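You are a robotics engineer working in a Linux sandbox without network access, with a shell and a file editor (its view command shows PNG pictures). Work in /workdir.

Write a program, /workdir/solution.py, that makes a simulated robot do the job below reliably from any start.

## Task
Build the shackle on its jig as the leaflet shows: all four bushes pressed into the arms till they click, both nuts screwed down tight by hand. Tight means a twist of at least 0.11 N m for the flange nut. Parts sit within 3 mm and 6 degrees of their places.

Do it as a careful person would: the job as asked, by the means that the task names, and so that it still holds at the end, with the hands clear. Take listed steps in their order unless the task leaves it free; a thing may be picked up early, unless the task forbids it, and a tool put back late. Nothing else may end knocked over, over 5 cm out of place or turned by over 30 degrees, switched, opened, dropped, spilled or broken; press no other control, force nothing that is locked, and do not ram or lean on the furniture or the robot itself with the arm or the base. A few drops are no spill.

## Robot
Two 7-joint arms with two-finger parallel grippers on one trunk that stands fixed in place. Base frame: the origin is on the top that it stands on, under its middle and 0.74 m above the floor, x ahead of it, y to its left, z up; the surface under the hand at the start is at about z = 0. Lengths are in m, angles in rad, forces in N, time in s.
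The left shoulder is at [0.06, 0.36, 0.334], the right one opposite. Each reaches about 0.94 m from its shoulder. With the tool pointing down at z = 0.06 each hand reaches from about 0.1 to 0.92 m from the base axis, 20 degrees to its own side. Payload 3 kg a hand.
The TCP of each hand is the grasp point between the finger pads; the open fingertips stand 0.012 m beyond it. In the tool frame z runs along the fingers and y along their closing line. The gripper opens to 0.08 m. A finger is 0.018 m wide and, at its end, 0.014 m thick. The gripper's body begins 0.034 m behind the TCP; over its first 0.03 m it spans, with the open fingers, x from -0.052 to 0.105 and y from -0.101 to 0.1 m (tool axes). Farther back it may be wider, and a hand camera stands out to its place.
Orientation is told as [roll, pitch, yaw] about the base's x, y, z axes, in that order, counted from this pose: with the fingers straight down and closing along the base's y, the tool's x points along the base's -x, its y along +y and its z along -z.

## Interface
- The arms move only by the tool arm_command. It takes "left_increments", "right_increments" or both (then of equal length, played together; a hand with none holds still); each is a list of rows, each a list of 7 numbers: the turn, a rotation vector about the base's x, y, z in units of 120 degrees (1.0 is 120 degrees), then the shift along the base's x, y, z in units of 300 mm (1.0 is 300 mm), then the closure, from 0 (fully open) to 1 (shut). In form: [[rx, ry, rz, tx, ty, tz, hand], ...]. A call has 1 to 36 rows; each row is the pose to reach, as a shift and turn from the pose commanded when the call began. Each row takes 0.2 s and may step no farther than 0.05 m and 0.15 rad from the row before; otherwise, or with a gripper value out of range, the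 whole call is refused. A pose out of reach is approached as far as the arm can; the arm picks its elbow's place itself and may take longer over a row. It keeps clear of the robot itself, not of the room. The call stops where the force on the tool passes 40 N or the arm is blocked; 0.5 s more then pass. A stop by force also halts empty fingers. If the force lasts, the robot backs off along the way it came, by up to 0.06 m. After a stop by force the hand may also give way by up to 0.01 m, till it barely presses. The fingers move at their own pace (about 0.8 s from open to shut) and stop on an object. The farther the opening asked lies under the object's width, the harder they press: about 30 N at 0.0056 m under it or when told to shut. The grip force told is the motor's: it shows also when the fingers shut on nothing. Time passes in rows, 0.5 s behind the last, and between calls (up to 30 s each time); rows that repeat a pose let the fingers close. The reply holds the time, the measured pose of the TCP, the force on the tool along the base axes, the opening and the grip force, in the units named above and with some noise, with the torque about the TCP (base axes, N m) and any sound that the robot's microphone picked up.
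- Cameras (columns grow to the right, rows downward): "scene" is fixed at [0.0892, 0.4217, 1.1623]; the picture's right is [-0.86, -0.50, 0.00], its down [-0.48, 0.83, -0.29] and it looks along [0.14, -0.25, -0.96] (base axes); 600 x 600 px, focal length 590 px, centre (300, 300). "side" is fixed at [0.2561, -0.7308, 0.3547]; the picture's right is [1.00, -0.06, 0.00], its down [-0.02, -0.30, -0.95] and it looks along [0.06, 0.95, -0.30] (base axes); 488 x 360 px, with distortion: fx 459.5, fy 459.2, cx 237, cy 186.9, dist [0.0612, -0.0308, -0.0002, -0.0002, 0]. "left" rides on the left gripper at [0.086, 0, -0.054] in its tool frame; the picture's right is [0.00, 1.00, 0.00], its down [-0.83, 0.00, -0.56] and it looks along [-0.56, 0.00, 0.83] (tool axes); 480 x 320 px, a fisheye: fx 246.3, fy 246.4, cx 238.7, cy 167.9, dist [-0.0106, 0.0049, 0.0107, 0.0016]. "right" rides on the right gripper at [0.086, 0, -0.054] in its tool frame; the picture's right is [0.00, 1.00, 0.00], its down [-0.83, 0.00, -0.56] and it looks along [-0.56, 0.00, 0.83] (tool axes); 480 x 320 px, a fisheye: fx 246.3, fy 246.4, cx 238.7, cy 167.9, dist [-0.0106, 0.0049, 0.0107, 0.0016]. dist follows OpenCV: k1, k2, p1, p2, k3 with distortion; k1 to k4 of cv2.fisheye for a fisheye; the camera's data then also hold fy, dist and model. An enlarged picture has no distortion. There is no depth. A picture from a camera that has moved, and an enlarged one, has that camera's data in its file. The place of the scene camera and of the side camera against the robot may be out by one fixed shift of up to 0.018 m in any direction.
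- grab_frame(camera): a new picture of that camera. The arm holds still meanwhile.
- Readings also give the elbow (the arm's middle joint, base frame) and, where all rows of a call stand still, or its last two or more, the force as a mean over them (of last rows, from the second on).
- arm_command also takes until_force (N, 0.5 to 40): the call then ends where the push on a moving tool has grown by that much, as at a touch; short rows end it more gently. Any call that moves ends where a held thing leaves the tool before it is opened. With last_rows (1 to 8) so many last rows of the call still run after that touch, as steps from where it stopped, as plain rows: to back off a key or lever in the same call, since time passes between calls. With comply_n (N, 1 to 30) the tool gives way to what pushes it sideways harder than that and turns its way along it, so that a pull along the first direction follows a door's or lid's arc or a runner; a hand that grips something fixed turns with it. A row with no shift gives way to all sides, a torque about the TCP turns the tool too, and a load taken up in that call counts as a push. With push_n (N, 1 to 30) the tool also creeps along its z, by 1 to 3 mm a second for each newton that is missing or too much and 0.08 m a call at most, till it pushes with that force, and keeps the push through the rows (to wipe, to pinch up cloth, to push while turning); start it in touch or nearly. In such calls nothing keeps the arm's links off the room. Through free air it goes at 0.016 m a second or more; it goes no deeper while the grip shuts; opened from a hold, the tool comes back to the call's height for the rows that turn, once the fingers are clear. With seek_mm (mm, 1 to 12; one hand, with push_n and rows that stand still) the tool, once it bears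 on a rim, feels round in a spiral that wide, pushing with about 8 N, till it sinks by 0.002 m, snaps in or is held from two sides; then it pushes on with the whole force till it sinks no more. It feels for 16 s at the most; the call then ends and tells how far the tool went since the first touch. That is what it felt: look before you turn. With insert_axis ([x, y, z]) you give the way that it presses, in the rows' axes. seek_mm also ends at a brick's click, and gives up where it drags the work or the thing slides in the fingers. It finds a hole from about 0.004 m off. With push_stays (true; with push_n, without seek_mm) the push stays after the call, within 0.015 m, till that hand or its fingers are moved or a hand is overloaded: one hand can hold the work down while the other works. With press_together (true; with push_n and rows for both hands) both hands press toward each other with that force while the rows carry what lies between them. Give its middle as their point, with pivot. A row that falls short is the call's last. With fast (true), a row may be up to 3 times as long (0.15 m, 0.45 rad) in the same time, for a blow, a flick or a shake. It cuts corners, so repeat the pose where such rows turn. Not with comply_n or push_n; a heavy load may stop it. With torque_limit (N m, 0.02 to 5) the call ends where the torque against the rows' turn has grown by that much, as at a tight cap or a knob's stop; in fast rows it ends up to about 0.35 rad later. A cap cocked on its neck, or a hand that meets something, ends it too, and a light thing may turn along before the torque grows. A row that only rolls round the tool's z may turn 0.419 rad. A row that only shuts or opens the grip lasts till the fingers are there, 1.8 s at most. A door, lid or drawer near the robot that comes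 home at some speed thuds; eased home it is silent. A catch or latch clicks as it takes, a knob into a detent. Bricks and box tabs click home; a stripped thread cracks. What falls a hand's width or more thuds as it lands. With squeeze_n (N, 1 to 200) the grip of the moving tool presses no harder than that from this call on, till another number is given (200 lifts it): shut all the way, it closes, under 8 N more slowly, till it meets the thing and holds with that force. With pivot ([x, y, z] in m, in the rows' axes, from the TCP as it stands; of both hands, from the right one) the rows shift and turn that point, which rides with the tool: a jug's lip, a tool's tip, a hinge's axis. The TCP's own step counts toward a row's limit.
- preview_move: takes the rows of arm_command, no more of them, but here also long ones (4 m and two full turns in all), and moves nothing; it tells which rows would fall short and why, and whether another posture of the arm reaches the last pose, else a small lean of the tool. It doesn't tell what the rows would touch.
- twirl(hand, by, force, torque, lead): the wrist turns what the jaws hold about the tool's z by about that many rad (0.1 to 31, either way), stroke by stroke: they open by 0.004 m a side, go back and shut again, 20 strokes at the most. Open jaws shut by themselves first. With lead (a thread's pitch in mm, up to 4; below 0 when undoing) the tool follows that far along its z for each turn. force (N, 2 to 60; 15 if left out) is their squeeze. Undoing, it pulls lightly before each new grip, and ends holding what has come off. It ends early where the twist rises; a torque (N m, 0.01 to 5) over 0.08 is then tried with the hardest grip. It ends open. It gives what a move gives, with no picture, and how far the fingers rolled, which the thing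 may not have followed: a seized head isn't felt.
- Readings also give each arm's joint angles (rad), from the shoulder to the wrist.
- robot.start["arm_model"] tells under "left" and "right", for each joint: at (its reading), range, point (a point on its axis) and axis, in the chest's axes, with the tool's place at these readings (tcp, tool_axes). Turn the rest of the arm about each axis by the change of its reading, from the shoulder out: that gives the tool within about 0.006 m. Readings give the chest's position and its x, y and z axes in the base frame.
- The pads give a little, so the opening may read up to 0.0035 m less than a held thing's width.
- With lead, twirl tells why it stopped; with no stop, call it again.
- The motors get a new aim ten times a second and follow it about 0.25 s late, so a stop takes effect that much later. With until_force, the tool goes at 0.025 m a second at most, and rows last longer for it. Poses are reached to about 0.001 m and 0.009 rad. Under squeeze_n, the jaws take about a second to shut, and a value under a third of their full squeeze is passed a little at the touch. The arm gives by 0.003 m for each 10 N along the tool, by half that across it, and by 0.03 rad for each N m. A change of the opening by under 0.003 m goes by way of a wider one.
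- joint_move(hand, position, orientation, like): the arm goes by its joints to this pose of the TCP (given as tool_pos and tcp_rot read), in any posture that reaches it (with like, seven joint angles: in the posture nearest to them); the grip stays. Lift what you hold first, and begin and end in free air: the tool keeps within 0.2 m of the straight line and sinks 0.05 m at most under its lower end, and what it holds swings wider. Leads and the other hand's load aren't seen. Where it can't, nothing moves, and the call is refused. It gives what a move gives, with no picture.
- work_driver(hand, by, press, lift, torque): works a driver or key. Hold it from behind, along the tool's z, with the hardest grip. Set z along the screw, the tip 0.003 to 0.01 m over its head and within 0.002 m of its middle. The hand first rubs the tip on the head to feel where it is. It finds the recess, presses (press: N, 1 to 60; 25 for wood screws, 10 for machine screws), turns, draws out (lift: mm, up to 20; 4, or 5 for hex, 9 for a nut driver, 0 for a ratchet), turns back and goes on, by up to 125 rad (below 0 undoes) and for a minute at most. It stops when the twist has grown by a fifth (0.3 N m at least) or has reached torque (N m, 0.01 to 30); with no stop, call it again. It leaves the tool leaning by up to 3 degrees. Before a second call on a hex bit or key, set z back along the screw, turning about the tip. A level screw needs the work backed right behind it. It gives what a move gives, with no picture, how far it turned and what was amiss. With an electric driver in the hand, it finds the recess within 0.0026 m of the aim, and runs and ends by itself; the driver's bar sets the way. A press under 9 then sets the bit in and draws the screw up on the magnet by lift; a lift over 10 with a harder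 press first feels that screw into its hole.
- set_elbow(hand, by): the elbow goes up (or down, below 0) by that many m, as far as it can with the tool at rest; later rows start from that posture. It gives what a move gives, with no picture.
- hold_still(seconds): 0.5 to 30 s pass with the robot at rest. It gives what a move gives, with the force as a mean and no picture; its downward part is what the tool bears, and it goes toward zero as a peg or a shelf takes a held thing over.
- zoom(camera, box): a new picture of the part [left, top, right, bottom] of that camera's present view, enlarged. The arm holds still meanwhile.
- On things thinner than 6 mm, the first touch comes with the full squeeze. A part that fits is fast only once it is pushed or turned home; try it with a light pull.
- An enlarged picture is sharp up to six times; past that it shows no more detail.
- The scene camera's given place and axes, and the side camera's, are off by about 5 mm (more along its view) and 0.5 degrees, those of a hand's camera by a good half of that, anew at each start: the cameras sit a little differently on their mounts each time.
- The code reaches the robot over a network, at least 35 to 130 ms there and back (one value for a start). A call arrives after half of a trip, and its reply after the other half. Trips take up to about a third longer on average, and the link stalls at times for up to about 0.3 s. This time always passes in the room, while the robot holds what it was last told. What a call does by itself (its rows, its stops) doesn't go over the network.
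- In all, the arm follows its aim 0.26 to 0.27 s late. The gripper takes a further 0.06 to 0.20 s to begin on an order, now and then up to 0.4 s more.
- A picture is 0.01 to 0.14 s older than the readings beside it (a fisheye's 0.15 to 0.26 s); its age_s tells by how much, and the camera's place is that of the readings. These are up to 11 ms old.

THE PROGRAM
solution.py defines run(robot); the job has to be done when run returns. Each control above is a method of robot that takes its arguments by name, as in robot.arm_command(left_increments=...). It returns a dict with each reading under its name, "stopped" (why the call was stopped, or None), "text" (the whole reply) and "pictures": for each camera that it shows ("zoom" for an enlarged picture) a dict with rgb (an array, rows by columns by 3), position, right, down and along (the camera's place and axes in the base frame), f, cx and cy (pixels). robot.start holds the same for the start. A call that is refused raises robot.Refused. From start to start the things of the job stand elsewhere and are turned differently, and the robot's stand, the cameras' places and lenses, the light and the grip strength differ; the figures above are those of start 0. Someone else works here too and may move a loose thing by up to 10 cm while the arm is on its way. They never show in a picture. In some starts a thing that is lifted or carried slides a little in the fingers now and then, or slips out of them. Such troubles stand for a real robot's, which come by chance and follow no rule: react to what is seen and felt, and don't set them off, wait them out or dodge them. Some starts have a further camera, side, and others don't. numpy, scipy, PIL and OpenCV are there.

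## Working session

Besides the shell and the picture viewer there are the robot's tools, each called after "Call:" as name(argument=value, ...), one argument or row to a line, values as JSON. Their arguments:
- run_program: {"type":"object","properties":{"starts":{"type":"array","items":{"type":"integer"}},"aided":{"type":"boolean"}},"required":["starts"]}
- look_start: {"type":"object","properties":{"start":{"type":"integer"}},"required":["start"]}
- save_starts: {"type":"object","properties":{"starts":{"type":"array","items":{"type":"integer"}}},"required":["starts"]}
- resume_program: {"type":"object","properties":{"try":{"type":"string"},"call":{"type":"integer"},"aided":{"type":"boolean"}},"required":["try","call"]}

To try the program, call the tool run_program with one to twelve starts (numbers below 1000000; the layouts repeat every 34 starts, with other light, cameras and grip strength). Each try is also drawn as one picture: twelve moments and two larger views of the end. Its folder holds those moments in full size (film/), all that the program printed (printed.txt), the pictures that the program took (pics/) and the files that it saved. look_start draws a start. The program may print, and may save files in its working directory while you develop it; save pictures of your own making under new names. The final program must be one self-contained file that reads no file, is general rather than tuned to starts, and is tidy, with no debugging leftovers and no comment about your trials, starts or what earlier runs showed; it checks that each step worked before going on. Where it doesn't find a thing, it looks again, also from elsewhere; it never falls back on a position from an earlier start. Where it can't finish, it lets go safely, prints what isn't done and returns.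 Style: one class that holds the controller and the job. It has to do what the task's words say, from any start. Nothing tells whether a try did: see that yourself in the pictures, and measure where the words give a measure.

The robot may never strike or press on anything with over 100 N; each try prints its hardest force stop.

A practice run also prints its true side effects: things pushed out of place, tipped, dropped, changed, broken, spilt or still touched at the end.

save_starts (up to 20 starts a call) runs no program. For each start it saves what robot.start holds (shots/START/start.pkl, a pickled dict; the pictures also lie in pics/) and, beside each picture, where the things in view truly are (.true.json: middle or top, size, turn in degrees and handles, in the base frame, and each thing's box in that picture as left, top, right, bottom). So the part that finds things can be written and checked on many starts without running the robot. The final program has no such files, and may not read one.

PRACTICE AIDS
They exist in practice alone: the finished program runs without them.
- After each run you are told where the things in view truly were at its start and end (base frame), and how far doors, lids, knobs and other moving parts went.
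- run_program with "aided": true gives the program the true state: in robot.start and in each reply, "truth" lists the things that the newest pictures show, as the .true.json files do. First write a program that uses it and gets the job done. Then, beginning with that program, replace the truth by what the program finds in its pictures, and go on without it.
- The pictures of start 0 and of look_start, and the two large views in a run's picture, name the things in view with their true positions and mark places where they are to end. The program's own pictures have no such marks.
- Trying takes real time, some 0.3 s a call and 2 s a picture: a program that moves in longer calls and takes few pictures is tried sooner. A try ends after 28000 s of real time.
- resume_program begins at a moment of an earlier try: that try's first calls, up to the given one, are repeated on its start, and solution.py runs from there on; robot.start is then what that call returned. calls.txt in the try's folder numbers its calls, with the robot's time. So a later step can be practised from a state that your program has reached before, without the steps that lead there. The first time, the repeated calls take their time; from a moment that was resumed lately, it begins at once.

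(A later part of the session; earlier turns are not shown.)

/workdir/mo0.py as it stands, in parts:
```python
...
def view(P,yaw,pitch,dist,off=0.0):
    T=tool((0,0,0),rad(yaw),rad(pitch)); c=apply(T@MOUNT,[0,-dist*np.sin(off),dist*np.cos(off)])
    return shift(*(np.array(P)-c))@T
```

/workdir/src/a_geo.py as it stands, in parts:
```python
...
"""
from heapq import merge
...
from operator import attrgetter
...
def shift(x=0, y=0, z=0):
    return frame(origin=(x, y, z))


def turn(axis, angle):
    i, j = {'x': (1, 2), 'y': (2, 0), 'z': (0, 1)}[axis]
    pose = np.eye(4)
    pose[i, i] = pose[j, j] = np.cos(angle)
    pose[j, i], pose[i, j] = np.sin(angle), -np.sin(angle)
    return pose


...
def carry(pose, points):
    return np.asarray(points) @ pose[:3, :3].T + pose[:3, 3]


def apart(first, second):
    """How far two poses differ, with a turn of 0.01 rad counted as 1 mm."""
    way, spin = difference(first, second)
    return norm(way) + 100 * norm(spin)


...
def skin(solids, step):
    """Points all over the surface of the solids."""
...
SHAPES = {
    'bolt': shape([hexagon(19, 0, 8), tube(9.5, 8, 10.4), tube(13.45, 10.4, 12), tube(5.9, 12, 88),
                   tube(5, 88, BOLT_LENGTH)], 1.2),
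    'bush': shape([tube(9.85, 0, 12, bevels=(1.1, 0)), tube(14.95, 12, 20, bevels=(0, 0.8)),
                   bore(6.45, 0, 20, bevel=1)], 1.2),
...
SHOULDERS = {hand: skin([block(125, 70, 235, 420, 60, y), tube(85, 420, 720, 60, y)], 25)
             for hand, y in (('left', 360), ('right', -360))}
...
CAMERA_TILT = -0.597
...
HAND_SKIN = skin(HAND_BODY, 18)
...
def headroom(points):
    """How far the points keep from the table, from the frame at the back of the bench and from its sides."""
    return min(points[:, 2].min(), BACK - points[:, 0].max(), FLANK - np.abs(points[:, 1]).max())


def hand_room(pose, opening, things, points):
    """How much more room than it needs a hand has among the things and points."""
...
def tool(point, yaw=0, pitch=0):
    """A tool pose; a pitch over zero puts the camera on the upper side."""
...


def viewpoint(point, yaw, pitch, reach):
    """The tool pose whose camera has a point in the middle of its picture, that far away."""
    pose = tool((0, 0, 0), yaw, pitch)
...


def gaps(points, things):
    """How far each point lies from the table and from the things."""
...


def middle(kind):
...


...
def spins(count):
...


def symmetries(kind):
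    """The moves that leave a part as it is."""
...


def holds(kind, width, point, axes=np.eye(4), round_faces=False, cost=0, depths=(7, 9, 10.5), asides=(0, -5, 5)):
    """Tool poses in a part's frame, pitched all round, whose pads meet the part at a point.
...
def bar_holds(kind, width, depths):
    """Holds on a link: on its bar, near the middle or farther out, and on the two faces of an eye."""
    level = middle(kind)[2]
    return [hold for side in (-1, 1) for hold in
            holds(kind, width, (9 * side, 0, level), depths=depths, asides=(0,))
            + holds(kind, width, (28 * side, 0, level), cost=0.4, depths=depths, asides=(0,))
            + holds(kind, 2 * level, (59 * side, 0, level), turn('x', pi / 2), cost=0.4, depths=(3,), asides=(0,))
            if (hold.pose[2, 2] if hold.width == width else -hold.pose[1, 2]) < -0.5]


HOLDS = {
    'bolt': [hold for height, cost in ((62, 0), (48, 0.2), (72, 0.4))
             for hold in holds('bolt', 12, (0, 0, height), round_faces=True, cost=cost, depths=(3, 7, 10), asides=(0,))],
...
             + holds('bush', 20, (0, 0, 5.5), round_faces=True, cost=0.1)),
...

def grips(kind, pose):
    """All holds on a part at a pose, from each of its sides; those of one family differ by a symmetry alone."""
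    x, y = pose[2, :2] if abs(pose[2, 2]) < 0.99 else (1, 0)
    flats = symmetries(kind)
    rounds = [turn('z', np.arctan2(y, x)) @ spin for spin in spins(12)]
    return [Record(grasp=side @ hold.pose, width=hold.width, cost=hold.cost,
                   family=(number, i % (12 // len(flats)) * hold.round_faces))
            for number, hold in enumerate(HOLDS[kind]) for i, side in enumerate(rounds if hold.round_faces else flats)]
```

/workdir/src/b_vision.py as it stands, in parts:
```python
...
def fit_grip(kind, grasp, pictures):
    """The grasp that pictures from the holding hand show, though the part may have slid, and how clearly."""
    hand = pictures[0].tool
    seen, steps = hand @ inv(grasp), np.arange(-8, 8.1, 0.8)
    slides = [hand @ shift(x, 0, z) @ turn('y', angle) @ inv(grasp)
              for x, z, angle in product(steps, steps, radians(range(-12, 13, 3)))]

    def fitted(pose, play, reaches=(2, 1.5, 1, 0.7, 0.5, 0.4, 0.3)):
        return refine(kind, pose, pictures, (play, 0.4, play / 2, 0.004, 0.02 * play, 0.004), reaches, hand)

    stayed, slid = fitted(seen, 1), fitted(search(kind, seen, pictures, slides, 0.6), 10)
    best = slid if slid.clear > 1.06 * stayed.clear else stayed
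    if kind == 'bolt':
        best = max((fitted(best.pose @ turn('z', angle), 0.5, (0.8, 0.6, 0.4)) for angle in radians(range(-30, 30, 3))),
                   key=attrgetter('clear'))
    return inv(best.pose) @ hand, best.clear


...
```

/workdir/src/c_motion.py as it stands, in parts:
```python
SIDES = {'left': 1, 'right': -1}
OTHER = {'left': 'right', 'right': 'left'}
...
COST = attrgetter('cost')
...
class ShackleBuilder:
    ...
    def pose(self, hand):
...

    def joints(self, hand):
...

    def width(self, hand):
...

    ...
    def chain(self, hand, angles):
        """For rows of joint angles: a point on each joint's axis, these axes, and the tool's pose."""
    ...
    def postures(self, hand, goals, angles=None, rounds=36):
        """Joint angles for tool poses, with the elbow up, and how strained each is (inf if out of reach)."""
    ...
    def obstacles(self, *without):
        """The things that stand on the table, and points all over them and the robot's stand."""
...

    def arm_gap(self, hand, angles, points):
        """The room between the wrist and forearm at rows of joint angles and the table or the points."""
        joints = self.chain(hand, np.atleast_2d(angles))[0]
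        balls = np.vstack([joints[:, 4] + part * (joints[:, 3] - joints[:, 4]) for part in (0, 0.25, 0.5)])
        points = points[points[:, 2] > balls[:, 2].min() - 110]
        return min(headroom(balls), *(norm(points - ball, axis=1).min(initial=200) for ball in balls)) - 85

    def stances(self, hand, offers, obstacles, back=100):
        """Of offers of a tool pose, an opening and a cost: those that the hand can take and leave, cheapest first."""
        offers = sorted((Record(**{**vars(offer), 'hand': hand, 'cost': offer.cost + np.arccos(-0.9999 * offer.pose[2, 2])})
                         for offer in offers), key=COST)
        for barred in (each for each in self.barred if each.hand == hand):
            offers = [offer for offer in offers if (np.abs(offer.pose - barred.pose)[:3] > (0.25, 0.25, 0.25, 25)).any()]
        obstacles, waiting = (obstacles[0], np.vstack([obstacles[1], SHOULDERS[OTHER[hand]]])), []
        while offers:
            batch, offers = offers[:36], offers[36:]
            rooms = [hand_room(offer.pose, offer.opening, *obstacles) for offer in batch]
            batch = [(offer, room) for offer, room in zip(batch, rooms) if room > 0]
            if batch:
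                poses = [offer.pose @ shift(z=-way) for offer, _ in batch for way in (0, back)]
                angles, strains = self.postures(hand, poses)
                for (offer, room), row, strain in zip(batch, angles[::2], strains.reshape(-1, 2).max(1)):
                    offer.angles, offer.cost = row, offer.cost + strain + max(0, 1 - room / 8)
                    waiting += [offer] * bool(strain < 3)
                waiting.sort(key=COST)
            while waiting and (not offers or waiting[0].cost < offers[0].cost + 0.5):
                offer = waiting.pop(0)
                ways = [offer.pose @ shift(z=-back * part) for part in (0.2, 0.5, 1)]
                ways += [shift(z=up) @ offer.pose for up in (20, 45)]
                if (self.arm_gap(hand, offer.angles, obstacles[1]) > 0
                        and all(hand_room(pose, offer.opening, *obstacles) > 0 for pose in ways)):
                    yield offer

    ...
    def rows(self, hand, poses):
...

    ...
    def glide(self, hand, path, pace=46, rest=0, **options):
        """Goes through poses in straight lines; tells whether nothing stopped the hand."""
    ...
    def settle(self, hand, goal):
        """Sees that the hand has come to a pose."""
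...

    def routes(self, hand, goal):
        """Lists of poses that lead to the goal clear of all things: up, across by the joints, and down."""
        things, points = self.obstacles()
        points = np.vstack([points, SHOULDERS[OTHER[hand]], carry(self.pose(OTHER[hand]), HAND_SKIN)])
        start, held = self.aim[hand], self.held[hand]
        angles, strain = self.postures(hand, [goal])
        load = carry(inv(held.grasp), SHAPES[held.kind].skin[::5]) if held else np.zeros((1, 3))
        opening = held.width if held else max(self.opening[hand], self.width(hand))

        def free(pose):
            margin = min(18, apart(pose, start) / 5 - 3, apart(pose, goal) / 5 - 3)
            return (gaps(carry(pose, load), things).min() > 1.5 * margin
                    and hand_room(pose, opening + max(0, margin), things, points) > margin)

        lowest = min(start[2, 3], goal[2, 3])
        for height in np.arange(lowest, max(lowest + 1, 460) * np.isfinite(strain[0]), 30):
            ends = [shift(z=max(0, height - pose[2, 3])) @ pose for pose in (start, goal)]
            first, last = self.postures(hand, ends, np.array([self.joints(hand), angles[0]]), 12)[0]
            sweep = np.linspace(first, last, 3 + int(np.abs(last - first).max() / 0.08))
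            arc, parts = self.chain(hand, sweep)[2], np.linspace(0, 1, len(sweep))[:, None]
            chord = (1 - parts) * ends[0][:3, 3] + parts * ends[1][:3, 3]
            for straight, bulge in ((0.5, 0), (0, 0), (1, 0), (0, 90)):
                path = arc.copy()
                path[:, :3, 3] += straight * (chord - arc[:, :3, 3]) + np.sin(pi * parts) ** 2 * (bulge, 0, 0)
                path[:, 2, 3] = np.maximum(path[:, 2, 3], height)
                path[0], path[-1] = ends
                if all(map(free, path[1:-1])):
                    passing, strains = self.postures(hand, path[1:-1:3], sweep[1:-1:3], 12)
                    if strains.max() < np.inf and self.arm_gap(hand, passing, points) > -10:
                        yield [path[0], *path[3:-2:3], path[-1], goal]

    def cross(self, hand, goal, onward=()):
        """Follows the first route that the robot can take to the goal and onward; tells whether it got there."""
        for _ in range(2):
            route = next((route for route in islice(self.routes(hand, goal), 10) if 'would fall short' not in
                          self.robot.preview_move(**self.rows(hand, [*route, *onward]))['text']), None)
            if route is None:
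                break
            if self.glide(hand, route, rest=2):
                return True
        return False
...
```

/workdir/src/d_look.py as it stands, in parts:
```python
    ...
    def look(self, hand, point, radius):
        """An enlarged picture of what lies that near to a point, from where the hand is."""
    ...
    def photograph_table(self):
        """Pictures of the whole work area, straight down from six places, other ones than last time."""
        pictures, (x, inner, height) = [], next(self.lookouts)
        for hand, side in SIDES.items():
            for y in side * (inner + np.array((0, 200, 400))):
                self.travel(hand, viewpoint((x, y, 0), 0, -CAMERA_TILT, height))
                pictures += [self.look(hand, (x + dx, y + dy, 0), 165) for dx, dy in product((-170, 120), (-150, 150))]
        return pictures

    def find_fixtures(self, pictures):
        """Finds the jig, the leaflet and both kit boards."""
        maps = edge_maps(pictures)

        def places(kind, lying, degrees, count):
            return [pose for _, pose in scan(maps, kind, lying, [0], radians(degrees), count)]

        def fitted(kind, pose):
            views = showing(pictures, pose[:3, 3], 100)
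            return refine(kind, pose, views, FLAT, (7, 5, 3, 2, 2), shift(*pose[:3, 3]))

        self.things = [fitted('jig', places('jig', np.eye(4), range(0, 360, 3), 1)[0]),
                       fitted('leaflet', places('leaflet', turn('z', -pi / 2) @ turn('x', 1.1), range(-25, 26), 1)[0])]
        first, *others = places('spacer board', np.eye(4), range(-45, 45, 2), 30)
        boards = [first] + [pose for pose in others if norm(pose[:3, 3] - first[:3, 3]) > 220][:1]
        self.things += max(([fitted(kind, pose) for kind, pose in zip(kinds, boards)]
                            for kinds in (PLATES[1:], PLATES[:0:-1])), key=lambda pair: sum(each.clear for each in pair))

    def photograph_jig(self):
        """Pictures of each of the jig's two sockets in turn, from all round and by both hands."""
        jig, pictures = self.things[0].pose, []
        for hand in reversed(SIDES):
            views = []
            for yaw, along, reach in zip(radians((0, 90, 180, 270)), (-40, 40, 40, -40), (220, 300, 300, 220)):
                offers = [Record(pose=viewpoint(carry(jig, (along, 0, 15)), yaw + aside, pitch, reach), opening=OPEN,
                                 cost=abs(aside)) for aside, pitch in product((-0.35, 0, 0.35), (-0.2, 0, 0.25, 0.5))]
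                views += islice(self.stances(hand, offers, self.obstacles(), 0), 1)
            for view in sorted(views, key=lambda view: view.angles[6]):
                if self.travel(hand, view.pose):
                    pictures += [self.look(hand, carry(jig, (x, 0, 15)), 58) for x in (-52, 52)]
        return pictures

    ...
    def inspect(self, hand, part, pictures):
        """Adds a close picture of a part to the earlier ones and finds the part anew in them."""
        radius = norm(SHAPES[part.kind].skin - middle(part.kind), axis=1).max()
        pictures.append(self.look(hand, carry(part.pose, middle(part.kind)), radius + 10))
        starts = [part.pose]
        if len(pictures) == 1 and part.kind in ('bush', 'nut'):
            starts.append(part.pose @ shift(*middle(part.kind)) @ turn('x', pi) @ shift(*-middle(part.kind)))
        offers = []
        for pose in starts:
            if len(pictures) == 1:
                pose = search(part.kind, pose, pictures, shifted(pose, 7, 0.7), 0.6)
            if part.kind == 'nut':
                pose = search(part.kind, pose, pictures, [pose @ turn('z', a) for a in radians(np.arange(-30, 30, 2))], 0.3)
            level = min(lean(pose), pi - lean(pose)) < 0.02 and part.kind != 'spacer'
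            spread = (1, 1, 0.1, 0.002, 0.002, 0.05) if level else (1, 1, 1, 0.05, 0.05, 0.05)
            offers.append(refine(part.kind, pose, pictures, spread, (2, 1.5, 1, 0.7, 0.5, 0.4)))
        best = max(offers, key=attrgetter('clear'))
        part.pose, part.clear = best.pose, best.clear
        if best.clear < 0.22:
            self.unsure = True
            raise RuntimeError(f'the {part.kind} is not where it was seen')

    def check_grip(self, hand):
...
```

```bash
cd /workdir && python - <<'E'
s=open('src/c_motion.py').read()
a=s.index("PECKS = "); b=s.index("COST = ")
s=s[:a]+'''PITCH, TIGHT = 1.75, 0.2
PECKS = [(0, 0, 0)] * 2 + [(radius * np.cos(0.8 * pi * i), radius * np.sin(0.8 * pi * i), 0)
                           for radius in (0.9, 1.8) for i in range(5)]
TWISTS = [(0, 0, radians(degrees)) for degrees in (0, 7, -7, 14, -14, 21, -21, 28, -28, 35, -35, 42, -42, 49, -49)]
'''+s[b:]
s=s.replace('''        return min(headroom(balls), *(norm(points - ball, axis=1).min(initial=200) for ball in balls)) - 85
''','''        leeway = 20 * ((points[:, 0] < 200) & (points[:, 2] > 120))
        return min(headroom(balls), *((norm(points - ball, axis=1) + leeway).min(initial=200) for ball in balls)) - 85
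''')
s=s.replace('''        offers = sorted((Record(**{**vars(offer), 'hand': hand, 'cost': offer.cost + np.arccos(-0.9999 * offer.pose[2, 2])})
                         for offer in offers), key=COST)
''','''        offers = [Record(hand=hand, **vars(offer)) for offer in offers if SIDES[hand] * offer.pose[1, 3] > -560]
        for offer in offers:
            offer.cost += np.arccos(-0.9999 * offer.pose[2, 2]) + max(0, -100 - SIDES[hand] * offer.pose[1, 3]) / 200
        offers.sort(key=COST)
''')
s=s.replace("> (0.25, 0.25, 0.25, 25)).any()]","> (0.13, 0.13, 0.13, 12)).any()]")
s=s.replace('''                ways = [offer.pose @ shift(z=-back * part) for part in (0.2, 0.5, 1)]
                ways += [shift(z=up) @ offer.pose for up in (20, 45)]
''','''                ways = [offer.pose @ shift(z=-back * part) for part in (0.2, 0.5, 1)] + [shift(z=12) @ offer.pose]
''')
a=s.index("    def routes(")
s=s[:a]+'''    def routes(self, hand, goal):
        """Lists of poses that lead to the goal clear of all things: out and up, across by the joints, down and in."""
        things, points = self.obstacles()
        points = np.vstack([points, SHOULDERS[OTHER[hand]], carry(self.pose(OTHER[hand]), HAND_SKIN)])
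        ends, held = (self.aim[hand], goal), self.held[hand]
        angles, strain = self.postures(hand, [goal])
        load = carry(inv(held.grasp), SHAPES[held.kind].skin[::5]) if held else np.zeros((1, 3))
        opening = held.width if held else max(self.opening[hand], self.width(hand))

        def room(pose, margin=0):
            return min(gaps(carry(pose, load), things).min() / 1.5, hand_room(pose, opening + margin, things, points))

        def free(pose):
            margin = min(18, *(apart(pose, end) / 5 - 3 for end in ends))
            return room(pose, max(0, margin)) > margin

        @cache
        def leg(end, height, back, ahead):
            poses = [ends[end], ends[end] @ shift(z=-back)]
            poses.append(shift(ahead, 0, max(0, height - poses[1][2, 3])) @ poses[1])
            least = min(0, room(poses[0])) - 2
            clear = all(room(pose) > least for i in (0, 1) for pose in np.linspace(poses[i], poses[i + 1], 8)[1:])
            return poses if clear else None

        lowest, detours = min(end[2, 3] for end in ends), list(product((0, 100), (0, 140)))
        options = product(np.arange(lowest, max(lowest + 1, 460) * np.isfinite(strain[0]), 30), detours, detours)
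        for height, *ways in sorted(options, key=lambda option: option[0] + 0.7 * np.sum(option[1:])):
            out, back = (leg(end, height, *way) for end, way in enumerate(ways))
            if not out or not back:
                continue
            first, last = self.postures(hand, [out[2], back[2]], np.array([self.joints(hand), angles[0]]), 12)[0]
            sweep = np.linspace(first, last, 3 + int(np.abs(last - first).max() / 0.08))
            arc, chord = self.chain(hand, sweep)[2], np.linspace(out[2], back[2], len(sweep))
            for straight in (0.5, 0, 1):
                path = arc.copy()
                path[:, :3, 3] += straight * (chord - arc)[:, :3, 3]
                path[:, 2, 3] = np.maximum(path[:, 2, 3], height)
                if all(map(free, path[1:-1])):
                    passing, strains = self.postures(hand, path[1:-1:3], sweep[1:-1:3], 12)
                    if strains.max() < np.inf and self.arm_gap(hand, passing, points) > -10:
                        yield [*out[1:], *path[3:-2:3], *back[::-1]]
                        break

    def cross(self, hand, goal, onward=()):
        """Follows the first route that the robot can take to the goal and onward; tells whether it got there."""
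        for _ in range(2):
            route = next((route for route in islice(self.routes(hand, goal), 20) if self.allows(hand, [*route, *onward])),
                         None)
            if route is None:
                break
            if self.glide(hand, route, rest=2):
                return True
        return False

    def allows(self, hand, poses):
        """Whether the robot's own limits let a hand go through the poses."""
        return 'would fall short' not in self.robot.preview_move(**self.rows(hand, poses))['text']

    def arrive(self, hand, goal, stance=None):
        """Takes a hand to a pose in free air, if it can go there and on to the stance; else the stance is barred."""
        other = OTHER[hand]
        if not self.held[other] and SIDES[other] * self.pose(other)[1, 3] < min(750, 700 - SIDES[hand] * goal[1, 3]):
            self.park(other)
        if self.cross(hand, goal, [stance.pose] if stance else []):
            self.settle(hand, goal)
            return True
        self.barred += [stance] * bool(stance)
        return False

    def travel(self, hand, goal, stance=None):
        if not self.arrive(hand, goal, stance):
            raise RuntimeError(f'the {hand} hand finds no way')

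    def park(self, hand):
        if not self.cross(hand, tool((140, 820 * SIDES[hand], 400), SIDES[hand])):
            raise RuntimeError(f'the {hand} hand cannot get out of the way')

'''
open('src/c_motion.py','w').write(s)

s=open('src/a_geo.py').read()
s=s.replace("from heapq import merge\n","from functools import cache\nfrom heapq import merge\n")
a=s.index("def grips(kind, pose):")
s=s[:a]+'''def grips(kind, pose):
    """All holds on a part at a pose, from each of its sides; those of one family serve alike afterwards."""
    x, y = pose[2, :2] if abs(pose[2, 2]) < 0.99 else (1, 0)
    flats = symmetries(kind)
    rounds = [turn('z', np.arctan2(y, x)) @ spin for spin in spins(36)]
    return [Record(grasp=side @ hold.pose, width=hold.width, cost=hold.cost + 0.6 * (hold.round_faces and i % 3 > 0),
                   family=(number, i % 6 * (hold.round_faces and kind == 'nut')))
            for number, hold in enumerate(HOLDS[kind]) for i, side in enumerate(rounds if hold.round_faces else flats)]
'''
s=s.replace('''HOLDS = {
    'bolt': [hold for height, cost in ((62, 0), (48, 0.2), (72, 0.4))
             for hold in holds('bolt', 12, (0, 0, height), round_faces=True, cost=cost, depths=(3, 7, 10), asides=(0,))],
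''','''def bolt_holds():
    """Holds on a bolt's shank; those in which the flange hides the head from the camera cost more."""
    found = [hold for height, cost in ((62, 0), (48, 0.2), (72, 0.4))
             for hold in holds('bolt', 12, (0, 0, height), round_faces=True, cost=cost, depths=(3, 7, 10), asides=(0,))]
    for hold in found:
        hold.cost += 1.2 * (hold.pose[2, 0] > 0.25)
    return found


HOLDS = {
    'bolt': bolt_holds(),
''')
s=s.replace('''            + holds(kind, width, (28 * side, 0, level), cost=0.4, depths=depths, asides=(0,))
''','''            + holds(kind, width, (20 * side, 0, level), cost=0.3, depths=depths, asides=(0,))
            + holds(kind, width, (28 * side, 0, level), cost=0.4, depths=depths, asides=(0,))
''')
open('src/a_geo.py','w').write(s)

s=open('src/b_vision.py').read()
s=s.replace('''    best = slid if slid.clear > 1.06 * stayed.clear else stayed
''','''    depths = [(inv(pictures[0].camera) @ each.pose @ (*middle(kind), 1))[2] for each in (stayed, slid)]
    best = slid if slid.clear > max(0.26, (1.06 + 0.03 * np.ptp(depths)) * stayed.clear) else stayed
''')
open('src/b_vision.py','w').write(s)

s=open('src/d_look.py').read()
s=s.replace('''                self.travel(hand, viewpoint((x, y, 0), 0, -CAMERA_TILT, height))
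                pictures += [self.look(hand, (x + dx, y + dy, 0), 165) for dx, dy in product((-170, 120), (-150, 150))]
''','''                if self.arrive(hand, viewpoint((x, y, 0), 0, -CAMERA_TILT, height)):
                    pictures += [self.look(hand, (x + dx, y + dy, 0), 165) for dx in (-170, 120) for dy in (-150, 150)]
''')
s=s.replace("if self.travel(hand, view.pose):","if self.arrive(hand, view.pose):")
s=s.replace('''        self.things = [fitted('jig', places('jig', np.eye(4), range(0, 360, 3), 1)[0]),
''','''        jig = places('jig', np.eye(4), range(0, 360, 3), 1)[0]
        self.things = [max((fitted('jig', jig @ spin) for spin in spins(2)), key=attrgetter('clear')),
''')
s=s.replace('''        """Adds a close picture of a part to the earlier ones and finds the part anew in them."""''','''        """Adds a close picture of a part to the earlier ones and finds the part anew; tells whether it is there."""''')
s=s.replace('''        if best.clear < 0.22:
            self.unsure = True
            raise RuntimeError(f'the {part.kind} is not where it was seen')
''','''        return best.clear > 0.22
''')
open('src/d_look.py','w').write(s)
E
sed -n '/def close_on/,/def put_on/p' src/e_job.py
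```

```text
    def close_on(self, hand, part, grip):
        """Shuts the fingers on a part, which they centre between them; tells whether they have it."""
        along, _, deep = (inv(part.pose @ grip.grasp) @ self.pose(hand))[:3, 3]
        self.set_opening(hand, 0)
        if not -4 < self.width(hand) - grip.width < 1.5:
            self.set_opening(hand, grip.width + SLACK)
            return False
        part.grasp, part.width, self.held[hand] = grip.grasp @ shift(along, 0, deep), grip.width, part
        return True

    def let_go(self, hand, back=50):
        part, pose = self.held[hand], self.pose(hand)
        part.pose, self.held[hand] = pose @ inv(part.grasp), None
        self.set_opening(hand, part.width + SLACK)
        self.glide(hand, [self.aim[hand] @ shift(z=-back)], pace=12)

    def grab(self, part, seat):
        """Grips a part after looks from nearer and nearer; gives the hand that has it, None if none can get at it."""
        pictures, known = [], {}
        for back in (100, 40, 40, 40):
            pick = self.plan_pick(part, seat, known)
            if not pick:
                return None
            hand, goal = pick.hand, pick.pose @ shift(z=-back)
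            if len(pictures) > 1 and apart(self.pose(hand), goal) < 12:
                break
            self.opening[hand] = pick.opening
            self.travel(hand, goal, pick)
            self.inspect(hand, part, pictures)
        self.settle(hand, pick.pose @ shift(z=-back))
        if not (self.feel(hand, pick.pose, 6, 5) and self.close_on(hand, part, pick.grip)):
            self.unsure, self.barred = True, self.barred + [pick]
            self.glide(hand, [goal], pace=12)
            raise RuntimeError(f'the fingers did not get the {part.kind}')
        return hand

    def pick(self, parts, seat=None):
        """Picks up the first of the parts that a hand can get at; gives that hand, or None."""
        hand = next(filter(None, (self.grab(part, seat) for part in parts)), None)
        if hand:
            self.glide(hand, [shift(z=up) @ self.aim[hand] for up in (12, 45)], pace=12)
        return hand

    def hand_over(self, giver, meeting):
        taker, part, grip = OTHER[giver], self.held[giver], meeting.grip
        self.travel(giver, meeting.pose @ part.grasp @ shift(z=-80))
        self.opening[taker] = grip.width + SLACK
        self.travel(taker, meeting.pose @ grip.grasp @ shift(z=-80))
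        self.glide(giver, [meeting.pose @ part.grasp])
        self.settle(giver, meeting.pose @ part.grasp)
        self.check_grip(giver)
        part.pose = self.pose(giver) @ inv(part.grasp)
        goal = part.pose @ grip.grasp
        self.glide(taker, [goal @ shift(z=-25)])
        self.settle(taker, goal @ shift(z=-25))
        if not (self.feel(taker, goal, 6, 3) and self.close_on(taker, part, grip)):
            self.glide(taker, [goal @ shift(z=-80)])
            raise RuntimeError(f'the {part.kind} did not pass from hand to hand')
        self.let_go(giver, 100)
        self.glide(taker, [self.aim[taker] @ shift(z=-60)])

    def put_down(self, hand):
        """Sets the held part down upright on a free spot, by way of the other hand if need be."""
        part = self.held[hand]
        stance = self.staging(hand, part, part)
        if not stance:
            raise RuntimeError(f'there is no place for the {part.kind}')
        self.travel(hand, shift(z=25) @ stance.pose, stance)
        self.check_grip(hand)
        self.settle(hand, shift(z=8) @ stance.seat @ part.grasp)
        self.feel(hand, shift(z=-4) @ stance.seat @ part.grasp, 3)
        self.let_go(hand)
        part.pose = shift(*carry(part.pose, middle(part.kind))[:2]) @ spin_of(part.pose) @ resting(part.kind)

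    def put_on(self, stance):
```

```bash
cd /workdir && wc -l src/*.py && cat src/a_geo.py
```

```text
  323 src/a_geo.py
  389 src/b_vision.py
  305 src/c_motion.py
  111 src/d_look.py
  358 src/e_job.py
   71 src/z_dev.py
    6 src/z_run.py
 1563 total
"""Builds the shackle on its jig, with the hand cameras and the sense of force.

Lengths are in mm, angles in rad. A pose is a 4 x 4 matrix, in the base frame unless told otherwise.
"""
from functools import cache
from heapq import merge
from itertools import cycle, islice, product, tee
from operator import attrgetter
from types import SimpleNamespace as Record

import cv2
import numpy as np
from numpy import pi, radians
from numpy.linalg import inv, norm
from scipy.optimize import least_squares
from scipy.spatial import cKDTree
from scipy.spatial.transform import Rotation


# ---------------------------------------------------------------- poses

def frame(axes=np.eye(3), origin=(0, 0, 0)):
    pose = np.eye(4)
    pose[:3, :3], pose[:3, 3] = axes, origin
    return pose


def shift(x=0, y=0, z=0):
    return frame(origin=(x, y, z))


def turn(axis, angle):
    i, j = {'x': (1, 2), 'y': (2, 0), 'z': (0, 1)}[axis]
    pose = np.eye(4)
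    pose[i, i] = pose[j, j] = np.cos(angle)
    pose[j, i], pose[i, j] = np.sin(angle), -np.sin(angle)
    return pose


def nudge(step):
    """The pose of a shift and a rotation vector."""
    return frame(Rotation.from_rotvec(step[3:]).as_matrix(), step[:3])


def difference(start, end):
    """The shift and the rotation vector from one pose to another, along the base's axes."""
    return end[:3, 3] - start[:3, 3], Rotation.from_matrix(end[:3, :3] @ start[:3, :3].T).as_rotvec()


def carry(pose, points):
    return np.asarray(points) @ pose[:3, :3].T + pose[:3, 3]


def apart(first, second):
    """How far two poses differ, with a turn of 0.01 rad counted as 1 mm."""
    way, spin = difference(first, second)
    return norm(way) + 100 * norm(spin)


def spin_of(pose):
    """The turn about z that a pose's x has, seen from above."""
    return turn('z', np.arctan2(pose[1, 0], pose[0, 0]))


def lean(pose):
    """The angle between a pose's z and straight up."""
    return np.arccos(np.clip(pose[2, 2], -1, 1))


# ---------------------------------------------------------------- shapes

def tube(radius, low, high, x=0, y=0, bevels=(0, 0), hole=False):
    return Record(sides=0, x=x, y=y, a=radius, b=radius, low=low, high=high, bevels=bevels, hole=hole)


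def bore(radius, low, high, x=0, y=0, bevel=0):
    return tube(radius, low, high, x, y, (-bevel, -bevel), True)


def hexagon(flats, low, high, x=0, hole=False):
    return Record(sides=6, x=x, y=0, a=flats / 2, b=flats / 2, low=low, high=high, bevels=(0, 0), hole=hole)


def block(half_x, half_y, low, high, x=0, y=0):
    return Record(sides=4, x=x, y=y, a=half_x, b=half_y, low=low, high=high, bevels=(0, 0), hole=False)


def distance(solids, points):
    """About how far each point lies outside the solids; below zero inside them."""
    x, y, z = points[..., 0], points[..., 1], points[..., 2]
    result = np.full(x.shape, 1e3, x.dtype)
    for solid in solids:
        u, v, beyond = np.abs(x - solid.x), np.abs(y - solid.y), (solid.low - z, z - solid.high)
        if solid.sides == 4:
            across = np.maximum(u - solid.a, v - solid.b)
        elif solid.sides == 6:
            across = np.maximum(u, 0.5 * u + 0.866 * v) - solid.a
        else:
            across = np.sqrt(u * u + v * v) - solid.a
        for bevel, end in zip(solid.bevels, beyond):
            if bevel:
                across += bevel * np.clip(1 + end / abs(bevel), 0, 1)
        if solid.hole:
            result = np.maximum(result, -np.maximum(across, np.maximum(*beyond) - 1))
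        else:
            result = np.minimum(result, np.maximum(across, np.maximum(*beyond)))
    return result


def line(start, end, step):
    """Points along a line, each with the line's direction."""
    start, way = np.array(start, float), np.subtract(end, start)
    count = max(1, round(norm(way) / step))
    return np.c_[start + np.outer((np.arange(count) + 0.5) / count, way), np.tile(way / norm(way), (count, 1))]


def corners(solid):
    if solid.sides == 4:
        return np.array([(1, 1), (-1, 1), (-1, -1), (1, -1)]) * (solid.a, solid.b) + (solid.x, solid.y)
    angles = pi / 6 + pi / 3 * np.arange(solid.sides)
    return np.c_[np.cos(angles), np.sin(angles)] * solid.a / 0.866 + (solid.x, solid.y)


def rim(solid, z, step, inset=0):
    """Points round a solid at one height, each with the rim's direction."""
    if solid.sides:
        ends = corners(solid)
        return np.vstack([line((*ends[i - 1], z), (*ends[i], z), step) for i in range(solid.sides)])
    angles = np.linspace(0, 2 * pi, max(8, round(2 * pi * solid.a / step)), endpoint=False)
    cos, sin, radius = np.cos(angles), np.sin(angles), solid.a - inset
    return np.c_[solid.x + radius * cos, solid.y + radius * sin, z + 0 * cos, -sin, cos, 0 * cos]


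def skin(solids, step):
    """Points all over the surface of the solids."""
    points = []
    for solid in (each for each in solids if not each.hole):
        for z in np.linspace(solid.low, solid.high, 2 + int((solid.high - solid.low) / step)):
            points += [rim(solid, z, step)[:, :3], [(*corner, z) for corner in corners(solid)] or np.zeros((0, 3))]
        xs, ys = (np.linspace(-half, half, 3 + 2 * int(half / step / 2))[1:-1] for half in (solid.a, solid.b))
        faces = np.array(list(product(xs + solid.x, ys + solid.y, (solid.low, solid.high))))
        points.append(faces[distance([solid], faces) < 0.1])
    points = np.vstack(points)
    return points[distance(solids, points) > -0.5]


def shape(solids, step, marks=()):
    """A thing's model: its solids (holes last), the edges that pictures show, and points on its surface."""
    edges = [rim(mark, mark.high, step) for mark in marks]
    for solid in solids:
        for z, inward, bevel in zip((solid.low, solid.high), (1, -1), solid.bevels):
            edges += [rim(solid, z, step, bevel)] + [rim(solid, z + inward * abs(bevel), step)] * bool(bevel)
        edges += [line((*corner, solid.low), (*corner, solid.high), step) for corner in corners(solid)]
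    edges = np.vstack(edges)
    return Record(solids=solids, marks=marks, step=step, edges=edges[distance(solids, edges[:, :3]) > -0.3],
                  skin=skin(solids, 3 * step))


HALF_SPAN = 55
ENDS = (-HALF_SPAN, HALF_SPAN)
PLATE = 12
SOCKET_TOP = 19.9
BOLT_LENGTH = 91.6
BOLT_TOP = PLATE + BOLT_LENGTH
BOARD = [block(115, 115, 0, PLATE)] + [block(20, 7, PLATE, 20, 71, y) for y in (-27, 27)]
PEG_ROW = (-70, 8.5, 73.5)
PAD_EDGES = (((8.75, 9.4, -5), (8.75, 9.4, 8)), ((8.75, 0.5, 9.7), (8.75, 8.5, 9.7)), ((-8, 8.35, -5.3), (8, 8.35, -5.3)),
             ((-8.75, 0.5, -5.45), (-8.75, 7.5, -5.45)), ((-8.75, 0, -5), (-8.75, 0, 0)))
SHAPES = {
    'bolt': shape([hexagon(19, 0, 8), tube(9.5, 8, 10.4), tube(13.45, 10.4, 12), tube(5.9, 12, 88),
                   tube(5, 88, BOLT_LENGTH)], 1.2),
    'bush': shape([tube(9.85, 0, 12, bevels=(1.1, 0)), tube(14.95, 12, 20, bevels=(0, 0.8)),
                   bore(6.45, 0, 20, bevel=1)], 1.2),
    'nut': shape([tube(12.95, 0, 2.8, bevels=(0, 1)), hexagon(19, 2.8, 13), bore(6.35, 0, 13)], 1.2),
    'arm': shape([block(45, 11.05, 0.8, 13.2)] + [tube(17.8, 0, 14, x, bevels=(1.35, 1.35)) for x in ENDS]
                 + [bore(10.15, 0, 14, x, bevel=1) for x in ENDS], 1.8),
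    'spacer': shape([block(45, 4.05, 2, 20)] + [tube(12.9, 0, 22, x, bevels=(0.65, 0.65)) for x in ENDS]
                    + [bore(6.45, 0, 22, x, bevel=1.15) for x in ENDS], 1.8),
    'jig': shape([block(99.2, 49, 0, PLATE)] + [tube(17.95, PLATE, SOCKET_TOP, x) for x in ENDS]
                 + [hexagon(20.1, PLATE + 1, SOCKET_TOP, x, hole=True) for x in ENDS], 2.2,
                 [tube(2.5, PLATE, 14.6, x, y) for x, y in product((-90, 90), (-40, 40))]
                 + [block(34.9, 5.45, PLATE, 12.1, 0, 41)]),
    'spacer board': shape(BOARD + [tube(5.8, PLATE, 20, -72, -y) for y in PEG_ROW], 2.5),
    'bolt board': shape(BOARD + [tube(5.8, PLATE, 20, -72, y) for y in PEG_ROW]
                        + [tube(16.5, PLATE, 20, 0, y) for y in (-44, 44)]
                        + [bore(11.5, PLATE + 1, 20, 0, y) for y in (-44, 44)], 2.5),
    'leaflet': shape([block(210, 150, -3, 0, y=150)], 5),
    'pad': Record(solids=[], edges=np.vstack([line(*ends, 0.4) for ends in PAD_EDGES])),
}
ROBOT = ([tube(73, 0, 340, 60, y) for y in (-360, 360)] + [block(75, 100, 0, 25, 0, y) for y in (-360, 360)]
         + [tube(60, 0, 36), tube(35, 36, 85), block(60, 32, 85, 115, 22)])
KEEP_OUT = [tube(radius, low, high, 60, y) for y in (-360, 360) for radius, low, high in ((100, 45, 105), (88, 105, 340))]
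BACK, FLANK = 710, 1020
ROBOT_SKIN = skin(ROBOT + KEEP_OUT, 12)
SHOULDERS = {hand: skin([block(125, 70, 235, 420, 60, y), tube(85, 420, 720, 60, y)], 25)
             for hand, y in (('left', 360), ('right', -360))}

DOWN = turn('y', pi)
CAMERA_TILT = -0.597
MOUNT = shift(86, 0, -54) @ turn('y', CAMERA_TILT) @ turn('z', pi / 2)
PAD_HALF, PAD_END = 9, 12.5
HAND_BODY = [block(21, 103, -50, -34), block(26, 103, -75, -50), block(32, 103, -114, -75),
             block(11, 16, -82, -46, -41), block(18, 14, -83, -49, 89.5), block(16, 14, -100, -77, 44),
             block(8, 14, -90, -70, 68), tube(46, -165, -112), block(25, 50, -162, -112, 0, 49),
             tube(60, -267, -165)]
HAND_SKIN = skin(HAND_BODY, 18)


def fingers(width):
    """The solids of the fingers at an opening, in the tool's frame."""
    layers = ((PAD_HALF, 7.5, -7, PAD_END), (10.5, 11, -22, -7), (10.5, 14, -34, -22))
    return [block(half, thick, low, high, 0, side * (width / 2 + thick))
            for side in (-1, 1) for half, thick, low, high in layers]


def headroom(points):
    """How far the points keep from the table, from the frame at the back of the bench and from its sides."""
    return min(points[:, 2].min(), BACK - points[:, 0].max(), FLANK - np.abs(points[:, 1]).max())


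def hand_room(pose, opening, things, points):
    """How much more room than it needs a hand has among the things and points."""
    hull = carry(pose, HAND_SKIN)
    if headroom(hull) < 4:
        return headroom(hull) - 4
    local = carry(inv(pose), points[points[:, 2] > min(hull[:, 2].min(), pose[2, 3] - 30) - 25])
    local = local[(np.abs(local - (25, 0, -125)) < (115, 130, 170)).all(1)].astype('f4')
    tips = carry(pose, list(product((-PAD_HALF, PAD_HALF), np.outer((-1, 1), opening / 2 + np.array((0, 7, 15))).ravel(),
                                    (PAD_END,))))
    near = [thing for thing in things if norm(thing.pose[:2, 3] - pose[:2, 3]) < 200 and pose[2, 3] < 150]
    return min(headroom(hull) - 4, distance(HAND_BODY, local).min(initial=30) - 4,
               2 * distance(fingers(opening), local).min(initial=30) - 2, 8 * gaps(tips, near).min() - 6)


def tool(point, yaw=0, pitch=0):
    """A tool pose; a pitch over zero puts the camera on the upper side."""
    return shift(*point) @ turn('z', yaw) @ turn('y', pitch) @ DOWN


def viewpoint(point, yaw, pitch, reach):
    """The tool pose whose camera has a point in the middle of its picture, that far away."""
    pose = tool((0, 0, 0), yaw, pitch)
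    return shift(*(np.array(point) - carry(pose @ MOUNT, (0, 0, reach)))) @ pose


def gaps(points, things):
    """How far each point lies from the table and from the things."""
    return np.min([points[:, 2]] + [distance(SHAPES[thing.kind].solids, carry(inv(thing.pose), points))
                                    for thing in things], 0)


def middle(kind):
    return np.array((0, 0, SHAPES[kind].skin[:, 2].max() / 2))


# ---------------------------------------------------------------- grips

def spins(count):
    return [turn('z', 2 * pi * i / count) for i in range(count)]


def symmetries(kind):
    """The moves that leave a part as it is."""
    if kind in ('arm', 'spacer'):
        flip = shift(*middle(kind)) @ turn('x', pi) @ shift(*-middle(kind))
        return [spin @ side for spin in spins(2) for side in (np.eye(4), flip)]
    return spins(12 if kind == 'bush' else 6)


def holds(kind, width, point, axes=np.eye(4), round_faces=False, cost=0, depths=(7, 9, 10.5), asides=(0, -5, 5)):
    """Tool poses in a part's frame, pitched all round, whose pads meet the part at a point.

    The point lies at one of the depths beyond the pads' middle and at one of the asides from it.
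    """
    found = []
    for pitch, depth, aside in product(range(-180, 180, 10), depths, asides):
        pose = shift(*point) @ axes @ turn('y', radians(pitch)) @ DOWN @ shift(aside, 0, -depth)
        local = carry(inv(pose), SHAPES[kind].skin)
        if distance(fingers(width + 1), local).min() > 0.3 and distance(HAND_BODY, local).min() > 3:
            found.append(Record(pose=pose, width=width, round_faces=round_faces,
                                cost=cost + 0.12 * abs(aside) + 0.04 * (depth - depths[0]) ** 2))
    return found


def bar_holds(kind, width, depths):
    """Holds on a link: on its bar, near the middle or farther out, and on the two faces of an eye."""
    level = middle(kind)[2]
    return [hold for side in (-1, 1) for hold in
            holds(kind, width, (9 * side, 0, level), depths=depths, asides=(0,))
            + holds(kind, width, (20 * side, 0, level), cost=0.3, depths=depths, asides=(0,))
            + holds(kind, width, (28 * side, 0, level), cost=0.4, depths=depths, asides=(0,))
            + holds(kind, 2 * level, (59 * side, 0, level), turn('x', pi / 2), cost=0.4, depths=(3,), asides=(0,))
            if (hold.pose[2, 2] if hold.width == width else -hold.pose[1, 2]) < -0.5]


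def bolt_holds():
    """Holds on a bolt's shank; those in which the flange hides the head from the camera cost more."""
    found = [hold for height, cost in ((62, 0), (48, 0.2), (72, 0.4))
             for hold in holds('bolt', 12, (0, 0, height), round_faces=True, cost=cost, depths=(3, 7, 10), asides=(0,))]
    for hold in found:
        hold.cost += 1.2 * (hold.pose[2, 0] > 0.25)
    return found


HOLDS = {
    'bolt': bolt_holds(),
    'bush': (holds('bush', 30, (0, 0, 16), round_faces=True)
             + holds('bush', 20, (0, 0, 5.5), round_faces=True, cost=0.1)),
    'nut': (holds('nut', 19, (0, 0, 9), turn('z', pi / 2))
            + holds('nut', 26, (0, 0, 1.3), round_faces=True, cost=0.8, depths=(5, 8, 10))),
    'arm': bar_holds('arm', 22.1, (7, 10)),
    'spacer': bar_holds('spacer', 8.1, (5, 8)),
}


def grips(kind, pose):
    """All holds on a part at a pose, from each of its sides; those of one family serve alike afterwards."""
    x, y = pose[2, :2] if abs(pose[2, 2]) < 0.99 else (1, 0)
    flats = symmetries(kind)
    rounds = [turn('z', np.arctan2(y, x)) @ spin for spin in spins(36)]
    return [Record(grasp=side @ hold.pose, width=hold.width, cost=hold.cost + 0.6 * (hold.round_faces and i % 3 > 0),
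                   family=(number, i % 6 * (hold.round_faces and kind == 'nut')))
            for number, hold in enumerate(HOLDS[kind]) for i, side in enumerate(rounds if hold.round_faces else flats)]
```

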